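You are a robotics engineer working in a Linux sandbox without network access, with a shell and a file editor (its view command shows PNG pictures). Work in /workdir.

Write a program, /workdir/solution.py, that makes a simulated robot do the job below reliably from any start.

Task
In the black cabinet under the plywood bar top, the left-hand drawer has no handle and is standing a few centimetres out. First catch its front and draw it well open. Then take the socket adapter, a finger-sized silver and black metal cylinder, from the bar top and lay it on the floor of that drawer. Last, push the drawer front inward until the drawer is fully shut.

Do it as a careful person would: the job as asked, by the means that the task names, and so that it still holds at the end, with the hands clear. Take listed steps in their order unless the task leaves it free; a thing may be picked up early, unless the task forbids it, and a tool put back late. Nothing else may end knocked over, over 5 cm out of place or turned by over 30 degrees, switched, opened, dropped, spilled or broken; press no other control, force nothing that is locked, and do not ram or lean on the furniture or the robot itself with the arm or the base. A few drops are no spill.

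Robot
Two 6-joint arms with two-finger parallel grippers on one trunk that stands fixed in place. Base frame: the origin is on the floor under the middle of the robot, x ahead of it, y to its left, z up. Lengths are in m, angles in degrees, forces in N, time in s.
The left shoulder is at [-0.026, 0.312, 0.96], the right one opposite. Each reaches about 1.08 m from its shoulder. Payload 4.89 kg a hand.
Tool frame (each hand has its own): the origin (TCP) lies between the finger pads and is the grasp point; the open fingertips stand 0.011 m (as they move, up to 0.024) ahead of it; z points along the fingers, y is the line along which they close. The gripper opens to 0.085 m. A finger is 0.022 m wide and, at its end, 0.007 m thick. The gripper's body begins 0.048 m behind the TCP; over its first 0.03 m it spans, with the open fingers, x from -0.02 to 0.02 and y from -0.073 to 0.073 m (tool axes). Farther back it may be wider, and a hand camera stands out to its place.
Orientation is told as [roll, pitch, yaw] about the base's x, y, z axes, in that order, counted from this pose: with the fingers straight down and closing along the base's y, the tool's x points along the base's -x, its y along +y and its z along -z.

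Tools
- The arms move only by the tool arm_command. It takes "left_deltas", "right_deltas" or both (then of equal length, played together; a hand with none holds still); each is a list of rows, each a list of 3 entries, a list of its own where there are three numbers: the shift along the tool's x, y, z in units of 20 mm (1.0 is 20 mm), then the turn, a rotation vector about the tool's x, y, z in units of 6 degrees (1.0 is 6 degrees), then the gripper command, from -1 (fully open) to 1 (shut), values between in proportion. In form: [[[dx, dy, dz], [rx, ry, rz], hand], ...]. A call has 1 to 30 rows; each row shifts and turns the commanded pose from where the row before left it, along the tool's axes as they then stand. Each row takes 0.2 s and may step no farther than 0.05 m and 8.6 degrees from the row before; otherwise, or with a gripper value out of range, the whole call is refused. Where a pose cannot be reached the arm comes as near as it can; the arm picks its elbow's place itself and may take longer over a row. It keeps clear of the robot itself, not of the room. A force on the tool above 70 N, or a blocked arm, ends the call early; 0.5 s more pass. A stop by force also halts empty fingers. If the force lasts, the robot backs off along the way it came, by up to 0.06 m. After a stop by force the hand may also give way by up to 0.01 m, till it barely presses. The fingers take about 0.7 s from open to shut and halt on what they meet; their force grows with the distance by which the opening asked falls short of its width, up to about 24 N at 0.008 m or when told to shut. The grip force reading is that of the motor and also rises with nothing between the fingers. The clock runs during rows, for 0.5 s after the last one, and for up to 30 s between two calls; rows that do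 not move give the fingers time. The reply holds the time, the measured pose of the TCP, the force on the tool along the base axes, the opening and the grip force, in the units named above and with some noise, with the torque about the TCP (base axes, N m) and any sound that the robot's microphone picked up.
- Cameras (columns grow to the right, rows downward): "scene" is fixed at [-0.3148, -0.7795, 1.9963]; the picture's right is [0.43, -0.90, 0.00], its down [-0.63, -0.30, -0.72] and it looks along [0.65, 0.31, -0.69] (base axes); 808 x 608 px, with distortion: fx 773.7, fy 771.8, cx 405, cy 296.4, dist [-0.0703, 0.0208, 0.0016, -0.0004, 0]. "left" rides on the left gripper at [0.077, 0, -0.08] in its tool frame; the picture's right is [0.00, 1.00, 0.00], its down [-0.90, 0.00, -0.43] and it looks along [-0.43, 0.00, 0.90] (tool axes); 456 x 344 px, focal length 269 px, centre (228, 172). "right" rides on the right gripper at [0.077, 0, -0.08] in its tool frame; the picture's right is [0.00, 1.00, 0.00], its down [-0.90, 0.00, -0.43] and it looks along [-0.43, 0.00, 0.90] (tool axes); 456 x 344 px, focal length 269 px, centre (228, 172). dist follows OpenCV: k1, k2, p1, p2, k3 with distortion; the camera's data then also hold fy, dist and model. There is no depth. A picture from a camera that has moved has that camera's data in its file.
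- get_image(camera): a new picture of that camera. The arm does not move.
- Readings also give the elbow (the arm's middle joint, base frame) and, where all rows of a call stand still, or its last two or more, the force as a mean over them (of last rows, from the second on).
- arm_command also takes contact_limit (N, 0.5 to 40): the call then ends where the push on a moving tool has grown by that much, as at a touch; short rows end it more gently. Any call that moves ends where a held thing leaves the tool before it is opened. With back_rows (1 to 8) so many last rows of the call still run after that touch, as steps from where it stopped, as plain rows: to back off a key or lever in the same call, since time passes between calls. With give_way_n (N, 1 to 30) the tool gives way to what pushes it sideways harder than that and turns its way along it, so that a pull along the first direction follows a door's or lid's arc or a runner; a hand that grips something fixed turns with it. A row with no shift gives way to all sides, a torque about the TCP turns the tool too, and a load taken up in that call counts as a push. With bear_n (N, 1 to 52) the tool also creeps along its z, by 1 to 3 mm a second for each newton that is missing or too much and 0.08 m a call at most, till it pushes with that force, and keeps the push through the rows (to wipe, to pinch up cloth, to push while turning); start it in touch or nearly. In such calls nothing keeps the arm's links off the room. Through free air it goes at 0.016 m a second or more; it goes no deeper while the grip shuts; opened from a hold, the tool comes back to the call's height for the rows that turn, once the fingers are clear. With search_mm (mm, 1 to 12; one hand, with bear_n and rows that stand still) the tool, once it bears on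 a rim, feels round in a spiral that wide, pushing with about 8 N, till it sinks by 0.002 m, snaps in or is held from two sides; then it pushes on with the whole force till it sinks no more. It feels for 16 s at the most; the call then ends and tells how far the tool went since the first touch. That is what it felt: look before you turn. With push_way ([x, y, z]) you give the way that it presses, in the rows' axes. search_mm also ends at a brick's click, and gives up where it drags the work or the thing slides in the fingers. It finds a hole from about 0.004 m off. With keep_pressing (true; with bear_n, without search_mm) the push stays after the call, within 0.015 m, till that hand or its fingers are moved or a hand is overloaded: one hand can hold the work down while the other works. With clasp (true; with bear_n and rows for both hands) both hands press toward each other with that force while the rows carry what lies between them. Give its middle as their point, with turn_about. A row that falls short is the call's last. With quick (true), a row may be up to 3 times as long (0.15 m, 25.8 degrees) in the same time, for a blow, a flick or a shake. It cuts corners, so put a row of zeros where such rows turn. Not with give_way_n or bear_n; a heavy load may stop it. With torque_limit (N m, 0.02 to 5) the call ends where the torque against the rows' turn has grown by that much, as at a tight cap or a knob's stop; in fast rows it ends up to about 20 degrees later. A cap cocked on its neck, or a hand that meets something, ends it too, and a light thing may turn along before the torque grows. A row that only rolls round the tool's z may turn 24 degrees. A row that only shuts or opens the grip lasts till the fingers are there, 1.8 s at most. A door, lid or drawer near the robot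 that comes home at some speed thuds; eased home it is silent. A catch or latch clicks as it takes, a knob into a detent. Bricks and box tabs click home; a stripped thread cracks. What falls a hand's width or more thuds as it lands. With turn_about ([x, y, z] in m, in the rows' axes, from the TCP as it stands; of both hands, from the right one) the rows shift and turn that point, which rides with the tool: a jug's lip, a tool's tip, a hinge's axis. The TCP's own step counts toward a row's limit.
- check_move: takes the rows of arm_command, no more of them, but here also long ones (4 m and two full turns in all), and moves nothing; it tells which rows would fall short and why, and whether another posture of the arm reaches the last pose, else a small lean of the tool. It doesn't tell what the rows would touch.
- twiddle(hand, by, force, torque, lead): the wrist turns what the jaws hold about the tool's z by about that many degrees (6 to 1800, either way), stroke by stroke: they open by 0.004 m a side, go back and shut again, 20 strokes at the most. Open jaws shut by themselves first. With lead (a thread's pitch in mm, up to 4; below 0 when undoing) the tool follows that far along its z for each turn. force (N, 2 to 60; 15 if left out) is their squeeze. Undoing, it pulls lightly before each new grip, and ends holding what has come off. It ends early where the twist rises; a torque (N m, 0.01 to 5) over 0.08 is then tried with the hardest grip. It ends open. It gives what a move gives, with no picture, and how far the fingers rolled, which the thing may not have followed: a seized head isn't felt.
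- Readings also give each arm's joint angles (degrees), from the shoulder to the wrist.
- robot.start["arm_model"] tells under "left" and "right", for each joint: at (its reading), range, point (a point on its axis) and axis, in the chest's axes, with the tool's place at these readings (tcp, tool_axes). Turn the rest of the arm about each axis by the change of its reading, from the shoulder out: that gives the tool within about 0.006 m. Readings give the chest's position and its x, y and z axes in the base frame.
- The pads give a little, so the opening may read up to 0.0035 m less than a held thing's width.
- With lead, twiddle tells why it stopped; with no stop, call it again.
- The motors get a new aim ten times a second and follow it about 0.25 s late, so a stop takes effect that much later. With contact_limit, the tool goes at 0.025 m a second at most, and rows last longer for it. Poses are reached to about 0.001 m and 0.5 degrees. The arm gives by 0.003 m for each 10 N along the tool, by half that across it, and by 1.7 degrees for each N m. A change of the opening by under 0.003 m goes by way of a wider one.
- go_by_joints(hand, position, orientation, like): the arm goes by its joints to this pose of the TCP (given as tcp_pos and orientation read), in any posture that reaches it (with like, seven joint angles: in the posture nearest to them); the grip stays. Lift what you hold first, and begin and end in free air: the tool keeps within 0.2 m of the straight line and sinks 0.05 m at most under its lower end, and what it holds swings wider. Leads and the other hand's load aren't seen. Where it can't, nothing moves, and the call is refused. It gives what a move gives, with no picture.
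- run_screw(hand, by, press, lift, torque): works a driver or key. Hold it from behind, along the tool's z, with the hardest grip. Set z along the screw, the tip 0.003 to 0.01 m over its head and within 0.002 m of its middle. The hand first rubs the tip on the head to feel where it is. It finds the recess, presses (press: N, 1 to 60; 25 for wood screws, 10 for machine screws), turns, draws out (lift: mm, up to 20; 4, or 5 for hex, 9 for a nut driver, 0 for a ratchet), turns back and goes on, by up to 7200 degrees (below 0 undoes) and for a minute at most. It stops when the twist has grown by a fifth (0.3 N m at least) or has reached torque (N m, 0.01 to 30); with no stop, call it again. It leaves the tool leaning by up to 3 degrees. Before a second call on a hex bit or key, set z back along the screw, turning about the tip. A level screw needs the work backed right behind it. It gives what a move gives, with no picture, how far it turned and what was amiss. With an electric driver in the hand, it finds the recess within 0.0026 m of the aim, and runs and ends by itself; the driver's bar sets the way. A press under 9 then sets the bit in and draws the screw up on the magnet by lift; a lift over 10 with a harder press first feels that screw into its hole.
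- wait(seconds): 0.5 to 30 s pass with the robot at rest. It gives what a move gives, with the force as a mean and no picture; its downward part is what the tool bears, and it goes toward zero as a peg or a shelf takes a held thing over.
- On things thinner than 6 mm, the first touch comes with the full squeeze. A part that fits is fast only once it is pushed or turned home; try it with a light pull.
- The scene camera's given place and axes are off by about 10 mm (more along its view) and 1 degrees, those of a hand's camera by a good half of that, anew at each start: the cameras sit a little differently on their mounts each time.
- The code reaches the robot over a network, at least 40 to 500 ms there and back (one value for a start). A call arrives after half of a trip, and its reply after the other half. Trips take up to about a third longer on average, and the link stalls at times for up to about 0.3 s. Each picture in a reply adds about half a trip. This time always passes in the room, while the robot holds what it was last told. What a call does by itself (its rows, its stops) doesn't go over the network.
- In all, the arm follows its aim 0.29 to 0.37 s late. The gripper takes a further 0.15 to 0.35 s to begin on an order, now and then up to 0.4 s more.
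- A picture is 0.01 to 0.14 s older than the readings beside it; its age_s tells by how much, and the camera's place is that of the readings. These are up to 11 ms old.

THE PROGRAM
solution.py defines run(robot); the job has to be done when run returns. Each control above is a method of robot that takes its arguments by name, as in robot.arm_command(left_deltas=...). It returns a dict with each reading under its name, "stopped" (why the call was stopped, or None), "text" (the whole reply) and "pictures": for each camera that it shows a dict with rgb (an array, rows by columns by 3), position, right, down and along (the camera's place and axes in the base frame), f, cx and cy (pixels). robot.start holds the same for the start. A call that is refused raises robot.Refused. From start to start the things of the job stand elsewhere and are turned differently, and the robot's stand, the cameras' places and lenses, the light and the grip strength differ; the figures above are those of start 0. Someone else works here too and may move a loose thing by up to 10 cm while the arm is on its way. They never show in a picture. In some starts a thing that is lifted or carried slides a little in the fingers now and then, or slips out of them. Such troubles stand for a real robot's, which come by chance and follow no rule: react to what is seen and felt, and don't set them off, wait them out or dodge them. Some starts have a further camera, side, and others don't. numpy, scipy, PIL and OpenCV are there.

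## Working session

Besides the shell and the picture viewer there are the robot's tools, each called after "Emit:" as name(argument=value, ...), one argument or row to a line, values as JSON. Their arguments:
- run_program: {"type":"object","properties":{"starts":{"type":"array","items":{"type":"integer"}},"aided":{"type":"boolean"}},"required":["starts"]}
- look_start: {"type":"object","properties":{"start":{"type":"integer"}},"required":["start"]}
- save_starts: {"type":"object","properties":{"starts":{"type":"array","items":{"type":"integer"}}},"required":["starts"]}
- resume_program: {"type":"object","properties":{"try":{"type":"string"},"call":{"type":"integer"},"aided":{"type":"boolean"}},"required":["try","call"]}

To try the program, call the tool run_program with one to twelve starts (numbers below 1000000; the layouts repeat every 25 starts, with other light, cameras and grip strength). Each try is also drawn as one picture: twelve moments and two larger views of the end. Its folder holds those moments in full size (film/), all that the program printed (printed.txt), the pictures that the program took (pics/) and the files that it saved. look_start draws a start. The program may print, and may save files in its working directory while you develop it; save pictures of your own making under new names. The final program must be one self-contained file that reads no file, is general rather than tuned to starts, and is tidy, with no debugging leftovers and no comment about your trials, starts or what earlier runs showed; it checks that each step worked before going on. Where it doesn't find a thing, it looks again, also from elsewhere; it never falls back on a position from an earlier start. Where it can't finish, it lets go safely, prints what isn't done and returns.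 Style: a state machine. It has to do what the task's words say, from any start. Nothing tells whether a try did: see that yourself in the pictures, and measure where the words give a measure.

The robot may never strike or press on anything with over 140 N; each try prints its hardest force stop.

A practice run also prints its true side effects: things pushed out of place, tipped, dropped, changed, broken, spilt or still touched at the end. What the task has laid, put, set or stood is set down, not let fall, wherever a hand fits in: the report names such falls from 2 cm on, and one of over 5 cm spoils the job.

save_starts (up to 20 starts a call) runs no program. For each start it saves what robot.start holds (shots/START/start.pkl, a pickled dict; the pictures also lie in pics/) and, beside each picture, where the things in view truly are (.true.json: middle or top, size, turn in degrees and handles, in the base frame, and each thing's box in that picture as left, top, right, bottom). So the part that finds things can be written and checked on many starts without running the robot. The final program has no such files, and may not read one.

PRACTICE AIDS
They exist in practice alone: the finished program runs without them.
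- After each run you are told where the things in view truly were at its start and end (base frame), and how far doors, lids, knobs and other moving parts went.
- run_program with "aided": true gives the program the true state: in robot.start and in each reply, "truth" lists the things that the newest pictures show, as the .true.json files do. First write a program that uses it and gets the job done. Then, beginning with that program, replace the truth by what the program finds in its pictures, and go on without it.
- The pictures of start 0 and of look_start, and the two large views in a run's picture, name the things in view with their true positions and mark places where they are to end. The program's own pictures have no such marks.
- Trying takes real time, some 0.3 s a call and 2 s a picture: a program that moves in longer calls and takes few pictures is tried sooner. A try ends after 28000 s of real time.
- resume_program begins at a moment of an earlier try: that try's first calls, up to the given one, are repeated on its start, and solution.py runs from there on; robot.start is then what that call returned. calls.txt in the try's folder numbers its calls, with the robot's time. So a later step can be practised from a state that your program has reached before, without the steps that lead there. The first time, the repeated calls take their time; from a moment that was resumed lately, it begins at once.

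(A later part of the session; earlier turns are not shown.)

```bash
cd /workdir && cat build.sh && wc -l dev/p*.py && cat dev/p1_head.py dev/p2_see.py
```

```text
#!/bin/bash
cd /workdir
cat dev/p1_head.py dev/p2_see.py dev/p3_move.py dev/p4_plan.py dev/p5_job.py > solution.py
[ "$1" = dev ] && cat dev/p9_debug.py >> solution.py
python3 -c "import ast;ast.parse(open('solution.py').read())" && wc -l solution.py
  136 dev/p1_head.py
  272 dev/p2_old.py
  337 dev/p2_see.py
  138 dev/p3_move.py
  172 dev/p4_plan.py
  328 dev/p5_job.py
   50 dev/p9_debug.py
   30 dev/p9_drop.py
 1463 total
"""Open the handleless drawer, lay the socket adapter on its floor, shut the drawer.

Everything is found with the hand cameras, each calibrated on its own fingers.
Cabinet frame: the origin is on the floor under the middle of the drawer's opening,
x points into the cabinet, y to the left, z up. Lengths in m, angles in degrees.
"""
import contextlib
import itertools
from collections import Counter
from dataclasses import dataclass, replace

import cv2
import numpy as np
from scipy import ndimage
from scipy.optimize import least_squares
from scipy.spatial.transform import Rotation

# Sizes of the furniture, in the cabinet frame.
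BAR_EDGE, BAR_UNDER, BAR_TOP = 0.039, 1.06, 1.08
LIP_X, LIP_Z, COUNTER_TOP = -0.036, 0.879, 0.914
COUNTER_LEFT, COUNTER_RIGHT = 0.26, -0.68
FRONT_TOP, FRONT_BOTTOM, FRONT_THICK, FRONT_HALF = 0.851, 0.695, 0.0195, 0.2
WALL_TOP, WALL_INNER, WALL_OUTER = 0.812, 0.161, 0.175
FLOOR_Z, FLOOR_START, FLOOR_END = 0.722, 0.03, 0.368   # start, end: behind the front
DRAW_TO, FULLY_OPEN, WELL_OPEN, HOOK_SLACK = 0.352, 0.335, 0.29, 0.008
FREE_ABOVE, FREE_BEFORE = 1.16, -0.12    # the hand is free above this z, or short of this x

# The surfaces that the adapter may lie on, by their height: how far they extend in x and y,
# where to look at them from (x, y, z, lean), and the likeness that tells it from their clutter.
EXTENTS = {BAR_TOP: ((BAR_EDGE, 0.5), (-0.6, 0.6)),
           COUNTER_TOP: ((LIP_X, 0.22), (COUNTER_RIGHT, COUNTER_LEFT)),
           FLOOR_Z: ((-0.33, 0.07), (-WALL_INNER, WALL_INNER))}
VIEWPOINTS = {BAR_TOP: [(x, y, 1.33, lean) for x, lean in ((-0.08, 32), (-0.17, 25))
                        for y in (0, -0.15, 0.15, -0.3, 0.3)],
              COUNTER_TOP: [(-0.1, y, 1.12, 30) for y in (0, 0.15, -0.15, -0.35)],
              FLOOR_Z: [(-0.19, 0, 1.08, -13), (-0.2, 0.04, 1.0, -8), (-0.2, -0.04, 1.0, -8),
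                        (-0.14, 0, 0.9, 28)]}
LEAST_LIKENESS = {BAR_TOP: 1.15, COUNTER_TOP: 1.55, FLOOR_Z: 1.3}

# The adapter.
LENGTH, RADIUS, BLACK_RADIUS = 0.075, 0.011, 0.009
GRIP_OFFSET = 0.01                          # from its middle toward the silver end
END_TO_END = 90                             # the hand's skew for a grip on its two ends
TIP_GAP = 0.002                             # left under the fingertips when it is gripped
HOVER, CARRY_LIFT, ENTRY_RISE = 0.09, 0.025, 0.22

# The hand, in the tool frame.
FULL_OPENING, FINGER_HALF, TIP_OPEN, TIP_SHUT = 0.085, 0.011, 0.011, 0.024
LENS = np.array([0.077, 0.0, -0.08])
LENS_AXES = np.array([[0, 1, 0], [-0.9026, 0, -0.4304], [-0.4304, 0, 0.9026]]).T
UP = np.array([0.0, 0.0, 1.0])
POINTING_DOWN = np.diag([-1.0, 1.0, -1.0])


class GiveUp(Exception):
    """The job can't be carried on."""


# ---------------------------------------------------------------- geometry

def turn(axis, degrees):
    """Rotation matrix (or a stack of them) about the axis 'x', 'y' or 'z'."""
    angle = np.radians(np.asarray(degrees, float))[..., None]
    return Rotation.from_rotvec(angle * np.eye(3)["xyz".index(axis)]).as_matrix()


def tool_axes(heading, lean, spin=0.0):
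    """Tool axes with the fingers leaning from straight down toward a heading.

    With spin 0 the camera hangs under the leaning hand, with 180 it rides on top.
    """
    return turn("z", heading) @ turn("y", -np.asarray(lean)) @ POINTING_DOWN @ turn("z", spin)


def level(heading):
    """Level unit vector (or a stack of them) along a heading."""
    return turn("z", heading)[..., 0]


def wrapped(degrees, period=360.0):
    return (degrees + period / 2) % period - period / 2


def unit(vectors):
    return vectors / np.linalg.norm(vectors, axis=-1, keepdims=True)


def grid(*ranges):
    return np.array(list(itertools.product(*ranges)), float)


def points(x, y, z):
    return np.stack(np.broadcast_arrays(x, y, z), -1).astype(float)


def tip_length(opening):
    """How far the fingertips stand ahead of the TCP at an opening."""
    return TIP_SHUT - (TIP_SHUT - TIP_OPEN) * (opening / FULL_OPENING) ** 2


@dataclass
class Cabinet:
    """Where the cabinet stands in the base frame, and how far the drawer is out."""
    x: float
    y: float
    yaw: float
    opening: float = 0.0

    def to_base(self, local):
        return np.asarray(local, float) @ turn("z", self.yaw).T + [self.x, self.y, 0]

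    def to_local(self, place):
        return (np.asarray(place) - [self.x, self.y, 0]) @ turn("z", self.yaw)

    def tool(self, lean, spin=0.0):
        return tool_axes(self.yaw, lean, spin)

    def clearance(self, places):
        """Distance of base-frame points from the furniture."""
        front = -self.opening
        boxes = np.array([
            [[BAR_EDGE, -1.0, BAR_UNDER], [0.8, 2.0, BAR_TOP]],
            [[0.105, 0.17, COUNTER_TOP], [0.6, COUNTER_LEFT, BAR_UNDER]],
            [[LIP_X - 0.002, COUNTER_RIGHT, LIP_Z], [0.6, COUNTER_LEFT, COUNTER_TOP]],
            [[-FRONT_THICK, COUNTER_RIGHT, 0], [0.6, -WALL_OUTER, LIP_Z]],
            [[0, WALL_OUTER, 0], [0.6, COUNTER_LEFT, LIP_Z]],
            [[0, -WALL_OUTER, WALL_TOP], [0.6, WALL_OUTER, LIP_Z]],
            [[front - FRONT_THICK, -FRONT_HALF, FRONT_BOTTOM], [front, FRONT_HALF, FRONT_TOP]],
            [[front, WALL_INNER, FRONT_BOTTOM], [0, WALL_OUTER, WALL_TOP]],
            [[front, -WALL_OUTER, FRONT_BOTTOM], [0, -WALL_INNER, WALL_TOP]],
            [[front, -WALL_OUTER, FRONT_BOTTOM], [0.6, WALL_OUTER, FLOOR_Z + 0.01]]])
        local = self.to_local(places)[..., None, :]
        outside = np.maximum(np.maximum(boxes[:, 0] - local, local - boxes[:, 1]), 0)
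        return np.linalg.norm(outside, axis=-1).min(-1)


# ---------------------------------------------------------------- seeing

class View:
    """A hand camera's picture, its place corrected by the mount's shift and turn."""

    def __init__(self, picture, mount):
        self.told = (np.asarray(picture["position"]),
                     np.column_stack([picture["right"], picture["down"], picture["along"]]))
        self.set_mount(mount)
        self.f = picture["f"]
        self.centre = np.array([picture["cx"], picture["cy"]]) - 0.5
        self.rgb = np.ascontiguousarray(picture["rgb"], np.uint8)
        self.shade = np.log(self.rgb.mean(2) + 15).astype(np.float32)
        self.clear = self._beside_fingers()

    def set_mount(self, mount):
        position, axes = self.told
        self.position = position + axes @ mount[:3]
        self.axes = axes @ Rotation.from_rotvec(mount[3:]).as_matrix()

    def _beside_fingers(self):
        """Mask of the pixels that the open fingers can't cover."""
        mask = np.ones(self.shade.shape, np.uint8)
        outline = np.array([[0.9, 0.7], [0.9, 0.38], [0.5, 0.1], [0.28, 0.1],
                            [0.25, 0.38], [0.37, 0.7]])
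        for side in (-1, 1):
            cv2.fillPoly(mask, [np.int32(self.centre + self.f * outline * [side, 1])], 0)
        return mask > 0

    def project(self, places):
        seen = (places - self.position) @ self.axes
        return self.centre + self.f * seen[..., :2] / np.maximum(seen[..., 2:], 1e-4)

    def on_plane(self, pixels, height):
        """Where the rays through the pixels meet a level plane."""
        flat = (np.asarray(pixels, float) - self.centre) / self.f
        rays = points(flat[..., 0], flat[..., 1], 1) @ self.axes.T
        run = (height - self.position[2]) / np.minimum(rays[..., 2:], -1e-4)
        return self.position + rays * run

    def sample(self, places, image=None):
        """The image's values at base-frame points, NaN where they are not seen."""
        image = np.where(self.clear, self.shade if image is None else image, np.nan)
        return value_at(image, self.project(places))


def value_at(image, pixels):
    """The image's values between its pixels; NaN outside it."""
    return ndimage.map_coordinates(image, [pixels[..., 1], pixels[..., 0]], order=1, cval=np.nan)


def square_to(lines):
    return unit(lines[:, ::-1] * [1, -1])


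def snap(image, pixels, ways, reach):
    """Move each pixel along its way to the steepest rise nearby. Gives them and the rises."""
    offsets = np.arange(-reach, reach + 0.01, 0.1)
    ways = ways[:, None]
    across = pixels[:, None] + offsets[:, None] * ways
    step = value_at(image, across + ways) - value_at(image, across - ways)
    step[np.isnan(step).any(1)] = 0
    weight = np.maximum(step - 0.8 * step.max(1, keepdims=True), 1e-9)
    return pixels + ways[:, 0] * (weight @ offsets / weight.sum(1))[:, None], step.max(1)


def finger_outline():
    """Tool-frame points on the open fingertips' outline, and the outline's direction."""
    places, directions = [], []
    for side in (-1, 1):
        corners = np.array([[0.0095, 0.0502, 0.0032], [0.0095, 0.0502, 0.0092],
                            [0.0095, 0.0421, 0.0092], [-0.0095, 0.0421, 0.0092],
                            [-0.0095, 0.0421, -0.02]]) * [1, side, 1]
        for a, b in zip(corners, corners[1:]):
            for share in np.linspace(0.2, 0.8, 5):
                places.append(a + share * (b - a))
                directions.append(side * (a - b))
    return np.array(places), np.array(directions)


def fit_mount(view):
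    """The camera's shift and turn on its mount, from the fingers against a light ground."""
    outline, direction = finger_outline()
    grey = ndimage.gaussian_filter(view.rgb.mean(2), 0.7)

    def pixels(places, shift, rotation=np.eye(3)):
        seen = ((places - LENS) @ LENS_AXES - shift) @ rotation
        return view.centre + view.f * seen[..., :2] / seen[..., 2:]

    outward = square_to(pixels(outline + 0.01 * direction, 0) - pixels(outline, 0))
    shifts = grid(*[np.arange(-0.018, 0.0181, 0.001)] * 3)
    at = pixels(outline, shifts[:, None])
    contrast = value_at(grey, at + 2.5 * outward) - value_at(grey, at - 2.5 * outward)
    best = np.nan_to_num(contrast).mean(1).argmax()
    edge, rise = snap(grey, at[best], outward, 5)

    def misses(mount):
        model = pixels(outline, mount[:3], Rotation.from_rotvec(mount[3:]).as_matrix())
        return np.r_[((model - edge) * outward).sum(1), mount[:3] / 0.008, mount[3:] / 0.008]

    fit = least_squares(misses, np.r_[shifts[best], 0, 0, 0], loss="soft_l1", x_scale=0.01)
    good = (np.abs(fit.fun[:len(edge)]) < 1) & (rise > 25)
    return fit.x if good.mean() > 0.8 else None


def contrast_at(views, poses, groups):
    """For each pose (x, y, yaw): how much lighter each group's light points are than its dark."""
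    rotations = turn("z", poses[:, 2]).transpose(0, 2, 1)
    origins = points(poses[:, :1], poses[:, 1:2], 0)
    scores = []
    for light, dark in groups:
        light, dark = (p.reshape(-1, 3) @ rotations + origins for p in (light, dark))
        steps = np.hstack([np.clip(v.sample(light) - v.sample(dark), -0.8, 0.8) for v in views])
        seen = np.isfinite(steps).sum(1)
        scores.append(np.nansum(steps, 1) / np.maximum(seen, 0.3 * light.shape[1]))
    return np.array(scores)


def furniture_edges():
    """The counter's lip, its left end and the bar top's edge, and which side of each is light."""
    y = np.arange(-0.6, 0.245, 0.015)
    return [(points(LIP_X, y, LIP_Z), np.array([1.0, 0, 0])),
            (points(np.arange(-0.02, 0.13, 0.005), COUNTER_LEFT, COUNTER_TOP - 0.003),
             np.array([0, -1.0, 0])),
            (points(BAR_EDGE, y + 0.1, BAR_TOP), np.array([1.0, 0, 0]))]


def refine_cabinet(view, cabinet):
    """Search for the counter's lip and left end near a guess. None if they don't show."""
    pose = np.array([cabinet.x, cabinet.y, cabinet.yaw])
    lip, end, _ = furniture_edges()
    for reach, width in ((0.05, 0.014), (0.008, 0.005)):
        span = np.linspace(-reach, reach, 25)
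        for (line, to_light), moves in ((lip, grid(span, [0], span * 120)),
                                        (end, grid([0], span * 1.5, [0]))):
            offsets = np.multiply.outer([0.3 * width, 0.6 * width, width], to_light)[:, None]
            poses = pose + moves @ turn("z", pose[2]).T
            score = contrast_at([view], poses, [(line + offsets, line - offsets)])[0]
            if score.max() < 0.3:
                return None
            pose = poses[score.argmax()]
    return Cabinet(*pose)


def fit_cabinet(views, cabinet, mount):
    """Fit the cabinet's pose to its edges in one camera's views, and that camera's mount too.

    The fingers don't tell how the camera is turned about them; the edges do.
    """
    fingertips = (TIP_OPEN * UP - LENS) @ LENS_AXES

    def placed(unknown):
        swing = np.r_[unknown[3:], 0]
        turned = mount + np.r_[np.cross(fingertips, swing), swing]
        for view in views:
            view.set_mount(turned)
        return Cabinet(*unknown[:3]), turned

    def sightings(cabinet, reach):
        for view, (line, to_light) in itertools.product(views, furniture_edges()):
            at = view.project(cabinet.to_base(line))
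            lighter = view.project(cabinet.to_base(line + 0.01 * to_light)) - at
            across = square_to(np.gradient(at, axis=0) + 1e-9)
            across *= np.sign((lighter * across).sum(1, keepdims=True))
            edge, rise = snap(np.where(view.clear, view.shade, np.nan), at, across, reach)
            seen = rise > 0.15
            yield view, line[seen], edge[seen], across[seen]

    def misses(unknown):
        cabinet = placed(unknown)[0]
        return np.concatenate([((view.project(cabinet.to_base(line)) - edge) * across).sum(1)
                               for view, line, edge, across in found] + [unknown[3:] / 0.008])

    unknown = np.array([cabinet.x, cabinet.y, cabinet.yaw, 0, 0])
    for reach in (7, 3):
        found = list(sightings(placed(unknown)[0], reach))
        fit = least_squares(misses, unknown, x_scale=[0.01, 0.01, 1, 0.01, 0.01],
                            loss="cauchy", f_scale=reach / 5)
        unknown = fit.x
    return placed(unknown) if (np.abs(fit.fun) < 1).sum() > 60 else (None, None)


def guess_cabinet(views):
    """Search the room ahead for a light counter over a black front, with a free left end."""
    y = np.linspace(-0.6, 0.2, 14)
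    x = np.linspace(0.0, 0.12, 4)
    z = np.linspace(0.2, 0.5, 4)
    groups = [(points(LIP_X + 0.02, y, COUNTER_TOP), points(np.where(y > -0.2, -0.08, -0.02), y, 0.8)),
              (points(-0.07, y, 0.1), points(-0.02, y, 0.25)),
              (points(x, COUNTER_LEFT - 0.03, COUNTER_TOP), points(x, COUNTER_LEFT + 0.03, COUNTER_TOP)),
              (points(-0.02, 0.3, z), points(-0.02, 0.17, z))]
    lines = grid(np.arange(0.4, 1.21, 0.015), np.arange(-0.7, 0.71, 0.1), np.arange(-90, 91, 3))

    def as_poses(rows):
        return rows[:, :1] * level(rows[:, 2]) + rows[:, 1:2] * level(rows[:, 2] + 90) + rows * UP

    best = lines[np.argsort(-contrast_at(views, as_poses(lines), groups[:2]).sum(0))[:600]]
    poses = as_poses((best[:, None] + grid([0], np.arange(-0.1, 0.11, 0.02), [0])).reshape(-1, 3))
    score = np.array([1, 1, 1, 0.5]) @ contrast_at(views, poses, groups)
    return Cabinet(*poses[score.argmax()]) if score.max() > 1.5 else None


def measure_opening(view, cabinet):
    """How far the drawer is out, from where light wood shows behind the black front.

    The camera has to stand nearer to the robot than the front. None if no wood shows.
    """
    lip = cabinet.to_base([LIP_X, 0, LIP_Z])
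    last = cabinet.to_local(view.on_plane(view.project(lip), FRONT_TOP))[0]
    x = np.arange(cabinet.to_local(view.position)[0], last - 0.004, 0.001)
    strip = cabinet.to_base(points(x[:, None], np.linspace(-0.13, 0.13, 53), FRONT_TOP))
    red, _, blue = np.moveaxis(view.rgb.astype(np.float32), 2, 0)
    wood = view.sample(strip, np.log(np.maximum(red + 2 * np.minimum(red - blue, 0), 0) + 15))
    wood = np.array([np.percentile(row[np.isfinite(row)], 70) if np.isfinite(row).sum() > 10
                     else np.nan for row in wood])
    steps = np.nan_to_num([np.percentile(wood[i + 2:i + 12], 20) - np.median(wood[i - 24:i - 1])
                           for i in range(24, len(x) - 11)])
    if not len(steps) or steps.max() < 0.35:
        return None
    first = np.flatnonzero(steps > max(0.35, 0.6 * steps.max()))[0] + 24
    rise = np.nan_to_num(wood[first + 1:first + 13] - wood[first - 3:first + 9])
    return -x[first - 1 + rise.argmax()]


@dataclass
class Adapter:
    """The adapter at rest on a surface: its middle, and the heading of its silver end."""
    middle: np.ndarray
    heading: float
    ground: float

    def agrees_with(self, other):
        return (other is not None and np.linalg.norm(self.middle - other.middle) < 0.012
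                and abs(wrapped(self.heading - other.heading)) < 8)


def half_outline(camera, middles, toward_end, radius):
    """Points round one half of each adapter as a camera sees it, and the way outward at them."""
    end = middles + LENGTH / 2 * toward_end
    ray = unit(end - camera)
    side = unit(np.cross(toward_end, ray))
    beyond = np.cross(ray, side)
    squash = np.abs((toward_end * ray).sum(-1, keepdims=True))
    flank = np.linspace(0.85, 0.08, 5) * LENGTH / 2
    back = np.r_[flank, np.zeros(5), flank[::-1]][:, None]
    angle = np.radians(np.r_[np.zeros(5), np.linspace(40, 140, 5), np.full(5, 180)])[:, None]
    rim = np.cos(angle) * side + squash * np.sin(angle) * beyond
    outward = (squash + 0.05) * np.cos(angle) * side + np.sin(angle) * beyond
    return end - back * toward_end + radius * rim, unit(outward)


def likeness(view, tint, poses, ground, gap):
    """For each pose (x, y, heading): how well a greenish half and a dark half stand out there."""
    middles, along = points(poses[:, :1], poses[:, 1:2], ground + RADIUS), level(poses[:, 2])[:, None]
    score, tints = 0, []
    for toward_end, radius, image in ((along, RADIUS, tint / 0.12 - view.shade / 3),
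                                      (-along, BLACK_RADIUS, tint / 0.25 - view.shade / 0.7)):
        places, outward = half_outline(view.position, middles, toward_end, radius)
        step = view.sample(places - gap * outward, image) - view.sample(places + gap * outward, image)
        score += np.nan_to_num(np.tanh(step)).mean(1)
        tints.append(np.nan_to_num(view.sample(places - radius / 2 * outward, tint)).mean(1))
    return score + 0.3 * np.tanh((tints[0] - tints[1]) / 0.08) + 2 * np.minimum(tints[0], 0.12)


def find_adapter(view, cabinet, ground, last_seen=None):
    """The adapter on a surface, sought round the greenest spots. None if it doesn't show.

    A fit that agrees with the last sighting has a head start.
    """
    smooth = ndimage.gaussian_filter(np.log(view.rgb + 10.0), (0.7, 0.7, 0))
    red, green, blue = np.moveaxis(smooth, 2, 0)
    burnt_out = ndimage.gaussian_filter(np.clip((view.rgb[..., 0] - 240.0) / 12, 0, 1), 0.7)
    tint = green - red - np.maximum(blue - green - 0.2, 0) - 0.15 * burnt_out
    x, y = (np.arange(*extent, 0.004) for extent in EXTENTS[ground])
    cells = cabinet.to_base(points(x[:, None], y, ground + RADIUS))
    tints = view.sample(cells, tint)
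    seen = np.isfinite(tints)
    if not seen.any():
        return None
    tints[~seen] = np.median(tints[seen])
    spot = ndimage.gaussian_filter(tints, 2) - ndimage.gaussian_filter(tints, 8)
    peaks = seen & (spot == ndimage.maximum_filter(spot, 7)) & (spot > 0.015)
    along, across, half_turn = grid(np.arange(-0.042, 0.01, 0.004), np.linspace(-0.009, 0.009, 7),
                                    np.arange(0, 180, 10)).T
    nudges = grid(range(-4, 5), range(-4, 5), range(-6000, 6001, 1500))
    best, most = None, LEAST_LIKENESS[ground]
    for seed, flip in itertools.product(cells[peaks][np.argsort(-spot[peaks])[:6]], (0, 180)):
        heading = half_turn + flip
        middles = seed + along[:, None] * level(heading) + across[:, None] * level(heading + 90)
        poses = np.column_stack([middles[:, :2], heading])
        pixel = np.linalg.norm(seed - view.position) / view.f
        for gap, step in ((0.004, 0.0015), (0.002 + pixel, 0.0005), (0.001 + pixel, 0)):
            score = likeness(view, tint, poses, ground, gap)
            pose = poses[score.argmax()]
            poses = pose + step * nudges
        adapter = Adapter(np.r_[pose[:2], ground + RADIUS], pose[2], ground)
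        merit = score.max() + 0.25 * adapter.agrees_with(last_seen)
        if merit > most:
            best, most = adapter, merit
    return best


# What the adapter and the opened fingers cover when it is laid down, in the cabinet's axes.
LENGTHWISE = np.vstack([grid(np.linspace(-LENGTH / 2, LENGTH / 2, 12), [-RADIUS, RADIUS], [0]),
                        grid(np.linspace(-0.02, 0.02, 6), [-0.026, -0.018, 0.018, 0.026], [0])])
CROSSWISE = grid([-0.012, 0, 0.012], np.linspace(-0.05, 0.05, 15), [0])


class FloorMap:
    """The drawer's floor seen from above: how far each place is from what lies there."""
    CELL = 0.002

    def __init__(self, view, cabinet):
        self.cabinet = cabinet
        self.x = np.arange(FLOOR_START, FLOOR_END + 0.03, self.CELL) - cabinet.opening
        self.y = np.arange(-WALL_INNER + 0.006, WALL_INNER - 0.006, self.CELL)
        shade = view.sample(cabinet.to_base(points(self.x[:, None], self.y, FLOOR_Z + 0.005)))
        seen = np.isfinite(shade)
        shade = np.where(seen, shade, np.median(shade[seen]))
        wood = ndimage.grey_closing(shade, size=(21, 21))
        free = seen & (shade > wood - 0.45) & (wood > np.median(shade) - 0.8)
        self.room = ndimage.distance_transform_edt(np.pad(free, 1))[1:-1, 1:-1] * self.CELL

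    def room_at(self, places):
        local = self.cabinet.to_local(places)
        cells = [(local[..., 0] - self.x[0]) / self.CELL, (local[..., 1] - self.y[0]) / self.CELL]
        return ndimage.map_coordinates(self.room, cells, order=1)

    def best_spot(self, footprint, side=1):
        """The frontmost place with room for a footprint, rather on one side; None if none."""
        x = self.x[self.x < FLOOR_END - self.cabinet.opening - LENGTH / 2]
        middles = grid(x[::2], self.y[np.abs(self.y) < 0.068][::3], [FLOOR_Z + RADIUS])
        room = self.room_at(self.cabinet.to_base(middles[:, None] + footprint)).min(1)
        best = np.argmax(np.minimum(room, 0.014) + middles @ [-0.01, 0.001 * side, 0])
        return self.cabinet.to_base(middles[best]) if room[best] > 0.004 else None
```

```bash
cd /workdir && cat dev/p3_move.py dev/p4_plan.py
```

```text
# ---------------------------------------------------------------- moving

class ArmModel:
    """Inverse kinematics of one arm (elbow up), worked out in the left arm's mirror image."""

    def __init__(self, side, start):
        model = start["arm_model"][side]
        at, axes = np.array(model["point"]), np.array(model["axis"])
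        self.hand = 1 if side == "left" else -1
        self.mirror = np.diag([1.0, self.hand, 1.0])
        self.base = at[0] + start["chest position"]
        self.upper = np.linalg.norm(np.cross(at[3] - at[1], axes[1]))
        self.fore = np.linalg.norm(np.cross(at[4] - at[3], axes[1]))
        self.aside = abs((at[5] - at[0]) @ axes[1])
        self.link = abs((at[6] - at[5]) @ axes[5])
        self.tool = abs((np.array(model["tcp"]) - at[5]) @ axes[6])
        self.limits = np.delete(np.array(model["range"]), 2, 0)

    def solve(self, tcp, axes):
        """For stacks of poses: joint angles, spare reach, and spheres that cover the arm."""
        place, tool = (tcp - self.base) @ self.mirror, self.mirror @ axes @ self.mirror
        ahead = tool[..., 2]
        wrist = place - self.tool * ahead
        span = np.maximum(np.hypot(wrist[:, 0], wrist[:, 1]), self.aside)
        heading = np.degrees(np.arctan2(wrist[:, 1], wrist[:, 0]) + np.arcsin(self.aside / span))
        forward, outward = level(heading), level(heading + 90)
        link = np.cross(ahead, outward)
        link /= np.linalg.norm(link, axis=1, keepdims=True)
        knuckle = wrist - self.link * link
        fore_end = knuckle + self.aside * outward
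        distance = np.linalg.norm(fore_end, axis=1)
        bend = np.arccos(np.clip((distance ** 2 - self.upper ** 2 - self.fore ** 2)
                                 / (2 * self.upper * self.fore), -1, 1))
        lean = (np.arctan2((fore_end * forward).sum(1), fore_end[:, 2])
                - np.arctan2(self.fore * np.sin(bend), self.upper + self.fore * np.cos(bend)))
        joints = np.degrees(np.column_stack([
            -np.radians(heading), lean, bend,
            lean + bend + np.arctan2(link[:, 2], (link * forward).sum(1)),
            np.arccos(-(ahead * outward).sum(1)),
            np.arctan2(-(link * tool[..., 1]).sum(1), -(link * tool[..., 0]).sum(1))]))
        elbow = self.upper * (np.sin(lean)[:, None] * forward + np.cos(lean)[:, None] * UP)
        links = [elbow + share * (fore_end - elbow) for share in np.linspace(0.3, 1, 6)]
        links += [fore_end + 0.03 * outward, fore_end - 0.06 * outward, knuckle,
                  knuckle - 0.02 * link, wrist - 0.02 * ahead]
        links += [place - back * ahead for back in (0.12, 0.16, 0.2)]
        body = np.vstack([grid([0], [-0.053, 0, 0.053], [-0.066]), LENS - 0.0125 * LENS_AXES[:, 2]])
        fingers = grid([0], [-0.048, 0.048], [-0.035, -0.015])
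        hand = tcp[:, None] + np.vstack([body, fingers]) @ axes.transpose(0, 2, 1)
        centres = np.concatenate([np.stack(links, 1) @ self.mirror + self.base, hand], 1)
        radii = np.repeat([0.044, 0.021, 0.003], [len(links), len(body), len(fingers)])
        return joints, self.upper + self.fore - distance, centres, radii

    def margins(self, tcp, axes, cabinet):
        """Spare reach (negative beyond a joint's range) and clearance from the furniture."""
        tcp, axes = np.reshape(tcp, (-1, 3)), np.reshape(axes, (-1, 3, 3))
        axes = np.broadcast_to(axes, (len(tcp), 3, 3))
        joints, spare, centres, radii = self.solve(tcp, axes)
        in_range = ((joints[:, [0, 1, 3, 4, 5]] > self.limits[[0, 1, 3, 4, 5], 0] + 6)
                    & (joints[:, [0, 1, 3, 4, 5]] < self.limits[[0, 1, 3, 4, 5], 1] - 6)).all(1)
        in_range &= (joints[:, 2] < self.limits[2, 1] - 6) & (np.abs(joints[:, 4] - 90) < 60)
        return np.where(in_range, spare, -1), (cabinet.clearance(centres) - radii).min(1)

    def roll(self, tcp, axes):
        """The last joint's angle at a pose, as a turn about the tool's z."""
        return -self.hand * self.solve(tcp[None], axes[None])[0][0, 5]


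class Hand:
    """One arm with its gripper and camera."""

    def __init__(self, robot, side):
        self.robot, self.side = robot, side
        self.model = ArmModel(side, robot.start)
        self.grip = -1.0
        self.mount = None
        self.parked = False
        self._read(robot.start)

    def _read(self, reply):
        self.tcp = np.array(reply[f"{self.side}_tcp_pos"])
        angles = reply[f"{self.side}_orientation"]
        self.axes = Rotation.from_euler("xyz", angles, degrees=True).as_matrix() @ POINTING_DOWN
        self.opening = reply[f"{self.side}_opening"]

    def _send(self, rows, **options):
        """Play rows; False if they were stopped."""
        for first in range(0, len(rows), 30):
            reply = self.robot.arm_command(
                **{f"{self.side}_deltas": rows[first:first + 30]}, **options)
            self._read(reply)
            if reply["stopped"]:
                return False
        return True

    def _still(self, count):
        return [[[0, 0, 0], [0, 0, 0], self.grip]] * count

    def move(self, *poses, speed=0.2, touch=None):
        """Go straight through poses (place, axes). False if the way ended early.

        With touch, the way ends where the push on the hand has grown by so many N.
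        """
        tcp, axes, rows = self.tcp, self.axes, []
        for place, target in poses:
            swing = Rotation.from_matrix(axes.T @ target).as_rotvec(degrees=True)
            count = int(max(np.linalg.norm(place - tcp) / (0.2 * speed),
                            np.linalg.norm(swing) / 8)) + 1
            for _ in range(count):
                shift = (place - tcp) / count @ axes
                rows.append([(shift / 0.02).tolist(), (swing / count / 6).tolist(), self.grip])
                axes = axes @ Rotation.from_rotvec(swing / count, degrees=True).as_matrix()
            tcp = place
        self.parked = False
        if not self._send(rows + self._still(2), **({"contact_limit": touch} if touch else {})):
            return False
        skew = np.degrees(Rotation.from_matrix(self.axes.T @ axes).magnitude())
        return np.linalg.norm(self.tcp - tcp) < 0.012 and skew < 4

    def swing_to(self, place, axes):
        """Poses on the straight way to a pose that turn the last joint within its range."""
        roll = self.model.roll(place, axes) - self.model.roll(self.tcp, self.axes)
        rest = Rotation.from_matrix(self.axes.T @ axes @ turn("z", -roll)).as_rotvec()
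        shares = np.linspace(0, 1, int(abs(roll) // 100) + 2)[1:]
        return [(self.tcp + share * (place - self.tcp),
                 self.axes @ Rotation.from_rotvec(share * rest).as_matrix() @ turn("z", share * roll))
                for share in shares]

    def set_opening(self, opening):
        grip = float(np.clip(1 - 2 * opening / FULL_OPENING, -1, 1))
        if grip != self.grip:
            self.grip = grip
            self._send(self._still(3))

    def look(self):
        picture = self.robot.get_image(camera=self.side)["pictures"][self.side]
        return View(picture, np.zeros(6) if self.mount is None else self.mount)


# ---------------------------------------------------------------- grasp planning

@dataclass
class Hold:
    """The fingertips round a point of the adapter's axis.

    With a positive lean the camera hangs under the hand, with a negative one it is on top.
    """
    point: np.ndarray
    heading: float
    lean: float

    def is_on(self, ground):
        return abs(self.point[2] - RADIUS - ground) < 0.01

    def toward(self, other, share):
        return Hold(self.point + share * (other.point - self.point),
                    self.heading + share * (other.heading - self.heading),
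                    self.lean + share * (other.lean - self.lean))

    def backed(self, rise):
        """The same hold, drawn up and back; more flatly from under the bar top."""
        limit = 60 if self.is_on(COUNTER_TOP) else 32
        way = tool_axes(self.heading, np.clip(self.lean, -limit, limit))[:, 2]
        return Hold(self.point + rise * way / way[2], self.heading, self.lean)


@dataclass
class Grasp:
    """A way to take the adapter and to set it down again."""
    hand: Hand
    skew: float       # of the hand against the adapter, which turns into line; or END_TO_END
    source: Hold
    target: Hold

    @property
    def width(self):
        return LENGTH if self.skew == END_TO_END else 2 * RADIUS

    @property
    def spread(self):
        """The opening that goes round the adapter with a little to spare."""
        return min(self.width + 0.018 + 0.0006 * abs(self.skew), FULL_OPENING)

    def is_like(self, other):
        mine, theirs = self.source, other.source
        return (self.hand is other.hand and np.linalg.norm(mine.point - theirs.point) < 0.015
                and abs(wrapped(mine.heading - theirs.heading)) < 10 and abs(mine.lean - theirs.lean) < 10)

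    def pose(self, hold):
        """The tool's pose for a hold; the fingertips just clear what the adapter lies on."""
        axes, slope = tool_axes(hold.heading, hold.lean), np.radians(abs(self.source.lean))
        beyond = (RADIUS - FINGER_HALF * np.sin(slope) - TIP_GAP) / np.cos(slope)
        return hold.point - (tip_length(self.width) - beyond) * axes[:, 2], axes

    def fingertips(self):
        """The ground that the fingertips sweep as they close."""
        aside = np.linspace(self.width / 2 + 0.004, self.spread / 2 + 0.007, 4)
        swept = grid(np.linspace(-FINGER_HALF, FINGER_HALF, 5), np.r_[aside, -aside], [0])
        return self.source.point + swept @ turn("z", self.source.heading).T

    def glide(self, start, end):
        """Holds from one to another, turning the way round that the last joint allows."""
        roll = self.hand.model.roll(*self.pose(end)) - self.hand.model.roll(*self.pose(start))
        swing = wrapped(end.heading - start.heading + roll) - roll
        end = Hold(end.point, start.heading + swing, end.lean)
        return [start.toward(end, share) for share in np.linspace(0, 1, 7)]

    def way(self, cabinet):
        """Poses from just over the source to just over the target."""
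        source, target = self.source, self.target
        lifted, entry = source.backed(CARRY_LIFT), target.backed(ENTRY_RISE)
        if target.is_on(BAR_TOP):
            holds = self.glide(lifted, target.backed(CARRY_LIFT))[:-1]
        elif source.is_on(BAR_TOP):
            height, crossing = lifted.point[2], np.clip(cabinet.to_local(source.point)[1], -0.09, 0.09)
            edge = Hold(cabinet.to_base([BAR_EDGE + 0.02, crossing, height]), target.heading,
                        max(source.lean, target.lean))
            holds = [*self.glide(lifted, edge), replace(target, point=np.r_[entry.point[:2], height]), entry]
        elif source.is_on(COUNTER_TOP):
            holds = self.glide(lifted, entry)
        else:
            holds = [lifted, *self.glide(source.backed(HOVER), entry)]
        return [self.pose(hold) for hold in (*holds, target.backed(CARRY_LIFT))]

    def margin(self, cabinet):
        """The least room left, in reach and round the arm, on the whole way."""
        def least(poses):
            spare, clearance = self.hand.model.margins(*map(np.array, zip(*poses)), cabinet)
            return min(spare.min() - 0.01, clearance.min() - 0.006)

        ends = least([self.pose(hold.backed(rise)) for hold in (self.source, self.target)
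                      for rise in (0, HOVER / 2, HOVER)])
        return ends if ends < 0 else min(ends, least(self.way(cabinet)))


def best_grasp(costed, cabinet, failed=()):
    """Of (cost, grasp) pairs the workable one that is cheapest, given its margin and past failures."""
    best, least = None, np.inf
    for cost, grasp in sorted(costed, key=lambda pair: pair[0]):
        if cost >= least:
            break
        margin, failures = grasp.margin(cabinet), sum(map(grasp.is_like, failed))
        cost += 400 * max(0.015 - margin, 0) + 15 * failures
        if margin > 0 and failures < 2 and cost < least:
            best, least = grasp, cost
    return best


def grasps_to_lay(hands, adapter, floor, most_tilt=0):
    """Grips that can go straight on into the drawer, leaning in under the counter."""
    on_bar = adapter.ground == BAR_TOP
    leans = range(2, 43, 4) if on_bar else range(-70, 43, 8)
    offsets = (GRIP_OFFSET,) if on_bar else (GRIP_OFFSET, 0.025, -0.02)
    grips = [(END_TO_END, 0), *itertools.product((0, -15, 15, -30, 30), offsets)]
    yaw = floor.cabinet.yaw
    for hand in hands:
        lengthwise, crosswise = (floor.best_spot(footprint, hand.model.hand)
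                                 for footprint in (LENGTHWISE, CROSSWISE))
        for (skew, offset), flip, lean in itertools.product(grips, (0, 180), leans):
            if skew == END_TO_END:
                spot, laid_lean, tilt, cost = crosswise, 30, 0, 8 + abs(lean) / 8
            else:
                spot, laid_lean = lengthwise, np.clip(lean, 26, 38)
                tilt = abs(lean - laid_lean)
                cost = (abs(lean - 30) / 3 + tilt / 2 + (skew != 0) * (12 + abs(skew) / 5)
                        + 200 * abs(offset - GRIP_OFFSET))
            if spot is None or tilt > most_tilt:
                continue
            grasp = Grasp(hand, skew,
                          Hold(adapter.middle + offset * level(adapter.heading),
                               adapter.heading + flip + skew, lean),
                          Hold(spot + offset * level(yaw + flip), yaw, laid_lean))
            if adapter.ground == FLOOR_Z:
                cost += 100 * np.mean(floor.room_at(grasp.fingertips()) < 0.001)
            yield cost + 2 * (hand is not hands[0]), grasp


def grasps_to_fetch(hands, adapter, floor):
    """Far-reaching grips that bring the adapter to where an arm can take it on from."""
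    def outward(hand, place):
        return np.degrees(np.arctan2(*(place - hand.model.base)[1::-1]))

    cabinet = floor.cabinet
    for taker in hands if adapter.ground == BAR_TOP else ():
        side = np.clip(cabinet.to_local(taker.model.base)[1], -0.25, 0.25)
        place = cabinet.to_base([BAR_EDGE + 0.06, side, BAR_TOP + RADIUS])
        staged = Adapter(place, outward(taker, place), BAR_TOP)
        if not best_grasp(grasps_to_lay([taker], staged, floor), cabinet):
            continue
        for hand, skew, flip, lean in itertools.product(
                hands, [*range(-40, 41, 10), END_TO_END], (0, 180), range(-60, 61, 6)):
            offset = 0 if skew == END_TO_END else GRIP_OFFSET
            source = Hold(adapter.middle + offset * level(adapter.heading),
                          adapter.heading + flip + skew, lean)
            ahead = 180 * (lean < 0)
            aside = np.clip(wrapped(source.heading - ahead - outward(hand, source.point)), -10, 10)
            cost = min(abs(skew), 50) / 4 + abs(lean) / 8
            yield (cost + 2 * (hand is not hands[0]) + 2 * (hand is not taker),
                   Grasp(hand, skew, source, Hold(place, staged.heading + ahead + aside, lean)))


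def plan_grasp(hands, adapter, floor, failed):
    """Lay the adapter level if that can be done, else fetch it nearer, else lay it end first."""
    for costed in (grasps_to_lay(hands, adapter, floor), grasps_to_fetch(hands, adapter, floor),
                   grasps_to_lay(hands, adapter, floor, most_tilt=26)):
        grasp = best_grasp(costed, floor.cabinet, failed)
        if grasp:
            return grasp
    return None
```

```bash
cd /workdir && cat dev/p5_job.py
```

```text
# ---------------------------------------------------------------- the job

class Job:
    """The state machine. Each state is a method that gives the next state's name."""

    VISITS = {"find_cabinet": 4, "measure_cabinet": 4, "draw_open": 5, "check_open": 5,
              "map_floor": 12, "find_adapter": 30, "hover": 40, "grip": 24, "carry": 24,
              "put_back": 24, "set_down": 24, "check_drawer": 6, "push_shut": 4, "clear_away": 1}

    def __init__(self, robot):
        self.hands = [Hand(robot, "left"), Hand(robot, "right")]
        self.views = [View(robot.start["pictures"][hand.side], np.zeros(6)) for hand in self.hands]
        self.visits = Counter()
        self.to_do = ["draw the drawer open", "lay the adapter in it", "push the drawer shut"]
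        self.cabinet = self.floor = self.adapter = self.grasp = None
        self.failed = []
        self.holding = False

    def run(self):
        state = "find_cabinet"
        while state:
            self.visits[state] += 1
            if self.visits[state] > self.VISITS[state]:
                raise GiveUp(f"step '{state}' did not succeed")
            state = getattr(self, state)()

    def stand_down(self):
        """Set down what is held, and get clear."""
        if self.holding and self.put_back() == "set_down":
            self.set_down()
        if self.cabinet:
            self.park()

    # -- helpers

    @property
    def hand(self):
        return self.hands[0]

    def use(self, hand, calibrated=True):
        """Make a hand the working one, with the other out of its way."""
        other = self.hands[1 - self.hands.index(hand)]
        self.hands = [other, hand]
        self.park()
        self.hands = [hand, other]
        if calibrated and hand.mount is None:
            self.calibrate()

    def park(self):
        if not self.hand.parked:
            self.travel(np.array([0.3, 0.5 * self.hand.model.hand, 1.3]), POINTING_DOWN)
            self.hand.parked = True

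    def travel(self, place, axes):
        """Go through free air, round the bar's edge where the straight way isn't free."""
        hand = self.hand
        ends = self.cabinet.to_local([hand.tcp, place]) if self.cabinet else None
        if ends is not None and ends[:, 2].min() < FREE_ABOVE and ends[:, 0].max() > FREE_BEFORE:
            low = ends[:, 2].argmin()
            corner = [min(ends[low, 0], FREE_BEFORE), ends[low, 1], FREE_ABOVE]
            hand.move(*hand.swing_to(self.cabinet.to_base(corner), (hand.axes, axes)[low]))
        return hand.move(*hand.swing_to(place, axes))

    def can_reach(self, place, axes):
        spare, clearance = self.hand.model.margins(place, axes, self.cabinet)
        return spare.min() > 0.005 and clearance.min() > 0.005

    def looks(self, *viewpoints):
        """Pictures from viewpoints (x, y, z, lean), cabinet frame, skipping those out of reach."""
        for *local, lean in viewpoints:
            pose = self.cabinet.to_base(local), self.cabinet.tool(lean)
            if self.can_reach(*pose) and self.travel(*pose):
                yield self.hand.look()

    def seek(self, ground, viewpoints):
        """The adapter, if it shows on a surface from one of the viewpoints."""
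        found = (find_adapter(view, self.cabinet, ground) for view in self.looks(*viewpoints))
        return next(filter(None, found), None)

    def calibrate(self):
        """Find the camera's mount from the fingers over the light bar top. Gives that view."""
        y = np.clip(self.cabinet.to_local(self.hand.model.base)[1], -0.2, 0.2)
        for view in self.looks(*[(-0.06, y + dy, 1.2, lean) for lean in (20, 30)
                                 for dy in (0, -0.1, 0.1)], (-0.15, y, 1.22, 30)):
            self.hand.mount = fit_mount(view)
            if self.hand.mount is not None:
                return view
        raise GiveUp(f"the {self.hand.side} camera doesn't show its fingers")

    def take_aim(self):
        """Correct the grasp by a new picture. Gives a state to go back to if that won't do."""
        before, source = self.adapter, self.grasp.source
        seen = find_adapter(self.hand.look(), self.cabinet, before.ground, before)
        if not seen:
            self.failed.append(self.grasp)
            return "find_adapter"
        self.adapter, twist = seen, wrapped(seen.heading - before.heading)
        if not seen.agrees_with(before):
            return "hover"
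        source.point = seen.middle + turn("z", twist) @ (source.point - before.middle)
        source.heading += twist
        return None

    def has_adapter(self):
        self.holding = abs(self.hand.opening - self.grasp.width) < 0.008
        return self.holding

    def withdraw(self, rise):
        """Back out along the fingers, and open them."""
        hand = self.hand
        way = hand.axes[:, 2]
        hand.move((hand.tcp + rise * way / way[2], hand.axes), speed=0.1)
        hand.set_opening(FULL_OPENING)

    # -- states

    def find_cabinet(self):
        """Place the cabinet roughly, from the first pictures or else from a look round."""
        if self.visits["find_cabinet"] > 1:
            self.cabinet = None
            place = np.array([0.3, 0.1 * self.visits["find_cabinet"] * self.hand.model.hand, 1.3])
            for heading in (45, 0, -45):
                self.travel(place, tool_axes(heading, 25))
                self.views.append(self.hand.look())
        self.cabinet = guess_cabinet(self.views[-5:])
        return "measure_cabinet" if self.cabinet else "find_cabinet"

    def measure_cabinet(self):
        """Measure the cabinet and the drawer's opening with the nearer hand's camera."""
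        nearer = min(self.hands, key=lambda hand: np.hypot(*self.cabinet.to_local(hand.model.base)[:2]))
        self.use(nearer, calibrated=False)
        over_bar = self.calibrate()
        wide = next(self.looks((-0.32, 0.05, 1.22, 28)), None)
        self.views += [wide] if wide else []
        guess, before = guess_cabinet(self.views[-5:]), self.cabinet
        if not guess or not wide:
            return "find_cabinet"
        self.cabinet = guess
        if np.hypot(guess.x - before.x, guess.y - before.y) > 0.08:
            return "measure_cabinet"
        self.cabinet = refine_cabinet(wide, guess) or guess
        for near in self.looks((-0.14, 0, 1.05, 5), (-0.2, 0.04, 1.1, 5)):
            cabinet, mount = fit_cabinet([over_bar, wide, near], self.cabinet, self.hand.mount)
            opening = cabinet and measure_opening(near, cabinet)
            if opening:
                self.cabinet, self.hand.mount = replace(cabinet, opening=opening), mount
                return "draw_open"
        return "find_cabinet"

    def draw_open(self):
        """Put one open finger behind the drawer's front and pull, righting the hand on the way."""
        hand, cabinet = self.hand, self.cabinet
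        inward = level(cabinet.yaw)

        def hook(opening, slack):
            axes = cabinet.tool(np.interp(opening, [0.1, 0.3], [30, 0]), 90 * hand.model.hand)
            along = axes[:, 2]
            behind = np.cross(along, level(cabinet.yaw + 90))
            edge = cabinet.to_base([-opening, 0, FRONT_TOP])
            return edge + (slack - FULL_OPENING / 2) * behind + (0.012 - TIP_OPEN) * along, axes

        hooked, axes = hook(cabinet.opening, HOOK_SLACK)
        self.travel(hooked - 0.15 * axes[:, 2], axes)
        hand.move((hooked - 0.05 * axes[:, 2], axes), speed=0.1)
        if hand.move((hooked, axes), touch=4):
            stations = [at for at in (0.1, 0.3) if at > cabinet.opening] + [DRAW_TO]
            hand.move(*[hook(at, 0) for at in stations], touch=15)
            hand.move((hand.tcp + HOOK_SLACK * inward, hand.axes), speed=0.02)
        cabinet.opening += max((hooked - hand.tcp) @ inward, 0)
        self.withdraw(0.13)
        return "check_open"

    def check_open(self):
        """See how far the drawer has come."""
        for expected in (self.cabinet.opening, 0.2, 0.06):
            view = next(self.looks((0.03 - expected, 0, 1.17, 0)), None)
            opening = view and measure_opening(view, self.cabinet)
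            if opening:
                self.cabinet.opening = opening
                if opening < (FULLY_OPEN if self.visits["draw_open"] < 3 else WELL_OPEN):
                    return "draw_open"
                self.to_do.remove("draw the drawer open")
                return "map_floor"
        raise GiveUp("the drawer's front is not to be seen")

    def map_floor(self):
        """Find free floor in the drawer."""
        for hand in tuple(self.hands):
            self.use(hand)
            for view in self.looks(*VIEWPOINTS[FLOOR_Z]):
                self.floor = FloorMap(view, self.cabinet)
                if self.floor.best_spot(LENGTHWISE) is not None:
                    return "hover" if self.adapter else "find_adapter"
        raise GiveUp("there is no room on the drawer's floor")

    def find_adapter(self):
        """Look along the bar top from where the hand is, and where the adapter may have fallen."""
        grounds = (BAR_TOP, FLOOR_Z, COUNTER_TOP) if self.grasp else (BAR_TOP,)
        aside = np.clip(self.cabinet.to_local(self.hand.tcp)[1], -0.25, 0.25)
        for hand, part, ground in itertools.product(self.hands, (slice(3), slice(3, None)), grounds):
            self.use(hand)
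            shift = [0, aside if ground == BAR_TOP else 0, 0, 0]
            self.adapter = self.seek(ground, np.add(VIEWPOINTS[ground][part], shift))
            if self.adapter:
                return "hover" if ground == BAR_TOP else "map_floor"
        raise GiveUp("the adapter is not to be found")

    def hover(self):
        """Choose a grasp, go over the adapter, and see that it still lies there."""
        self.grasp = grasp = plan_grasp(self.hands, self.adapter, self.floor, self.failed)
        if not grasp and self.adapter.ground == FLOOR_Z:
            print("The adapter fell into the drawer and can't be taken up to be laid afresh.")
            return "push_shut"
        if not grasp:
            raise GiveUp("the adapter is out of reach")
        self.use(grasp.hand)
        self.travel(*grasp.pose(grasp.source.backed(HOVER)))
        return self.take_aim() or "grip"

    def grip(self):
        """Take a last look, go down round the adapter, and shut the fingers on it."""
        hand, grasp = self.hand, self.grasp
        hand.move(grasp.pose(grasp.source.backed(0.04)), speed=0.08)
        again = self.take_aim()
        if again:
            self.withdraw(HOVER - 0.04)
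            return again
        opening = FULL_OPENING if grasp.source.is_on(BAR_TOP) else grasp.spread
        hand.set_opening(opening)
        hand.move(grasp.pose(grasp.source.backed(0.025)), speed=0.03)
        place, axes = grasp.pose(grasp.source)
        hand.move((place, axes), speed=0.015, touch=4)
        if np.linalg.norm(hand.tcp - place) < 0.005:
            hand.set_opening(0)
            if self.has_adapter():
                return "carry"
            hand.set_opening(opening)
        self.failed.append(grasp)
        self.withdraw(HOVER)
        return "hover"

    def carry(self):
        """Lift the adapter and take it to just over its target."""
        hand, way = self.hand, self.grasp.way(self.cabinet)
        arrived = hand.move(way[0], speed=0.05) and self.has_adapter() and hand.move(*way[1:], speed=0.12)
        if self.has_adapter():
            return "set_down" if arrived else "put_back"
        self.withdraw(HOVER)
        return "find_adapter"

    def put_back(self):
        """The way is blocked: take the adapter back to where it lay."""
        hand, grasp = self.hand, self.grasp
        way = grasp.way(self.cabinet)
        reached = np.argmin([np.linalg.norm(place - hand.tcp) for place, _ in way])
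        hand.move(*way[max(reached - 1, 0)::-1], speed=0.08)
        self.failed.append(grasp)
        grasp.target = grasp.source
        if self.has_adapter():
            return "set_down"
        self.withdraw(HOVER)
        return "find_adapter"

    def set_down(self):
        """Lower the adapter till it is borne, and let go."""
        hand, grasp = self.hand, self.grasp
        place, axes = grasp.pose(grasp.target)
        hand.move((place - 0.005 * UP, axes), speed=0.012, touch=3)
        hand.set_opening(min(grasp.width + 0.018, FULL_OPENING))
        self.holding = False
        in_drawer = grasp.target.is_on(FLOOR_Z)
        self.withdraw(ENTRY_RISE if in_drawer else HOVER)
        return "check_drawer" if in_drawer else "find_adapter"

    def check_drawer(self):
        """See that the adapter lies on the drawer's floor, and not on what else is there."""
        self.adapter = self.seek(FLOOR_Z, VIEWPOINTS[FLOOR_Z])
        if not self.adapter:
            return "find_adapter"
        if self.floor.room_at(self.adapter.middle[None])[0] < 0.004 and self.visits["check_drawer"] < 3:
            return "map_floor"
        self.to_do.remove("lay the adapter in it")
        return "push_shut"

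    def push_shut(self):
        """Push the front in with the shut fingertips, easing it home."""
        hand, cabinet = self.hand, self.cabinet
        inward = level(cabinet.yaw)

        def tips_at(x, lean=32):
            slope = np.radians(lean)
            ahead = TIP_SHUT * np.sin(slope) + FINGER_HALF * np.cos(slope)
            return cabinet.to_base([x - FRONT_THICK - ahead, 0, FRONT_TOP - 0.011]), cabinet.tool(lean)

        lean = np.interp(cabinet.opening, [0.1, DRAW_TO], [32, 8])
        place, axes = tips_at(-cabinet.opening - 0.02, lean)
        self.travel(place + 0.13 * UP - 0.03 * inward * (lean > 20), axes)
        hand.set_opening(0)
        stopped = (hand.move((place + 0.05 * UP, axes), speed=0.1)
                   and hand.move((place, axes), touch=5)
                   and hand.move(tips_at(-min(cabinet.opening, 0.1)), tips_at(-0.015), touch=15)
                   and not hand.move(tips_at(0.016), speed=0.006, touch=10))
        left = (tips_at(0)[0] - hand.tcp) @ inward
        home = stopped and left < 0.008
        cabinet.opening = 0.0 if home else float(np.clip(left, 0, cabinet.opening))
        hand.move((hand.tcp - 0.03 * inward, hand.axes), speed=0.05)
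        self.withdraw(0.13)
        if not home:
            return "push_shut"
        self.to_do.remove("push the drawer shut")
        return "clear_away"

    def clear_away(self):
        self.park()


def run(robot):
    job = Job(robot)
    try:
        job.run()
    except (GiveUp, robot.Refused) as trouble:
        print(f"Stopped: {trouble}.")
        with contextlib.suppress(robot.Refused):
            job.stand_down()
    if job.to_do:
        print(f"Not done: {', '.join(job.to_do)}.")
    else:
        print("Done: the adapter lies in the drawer, and the drawer is shut.")
```

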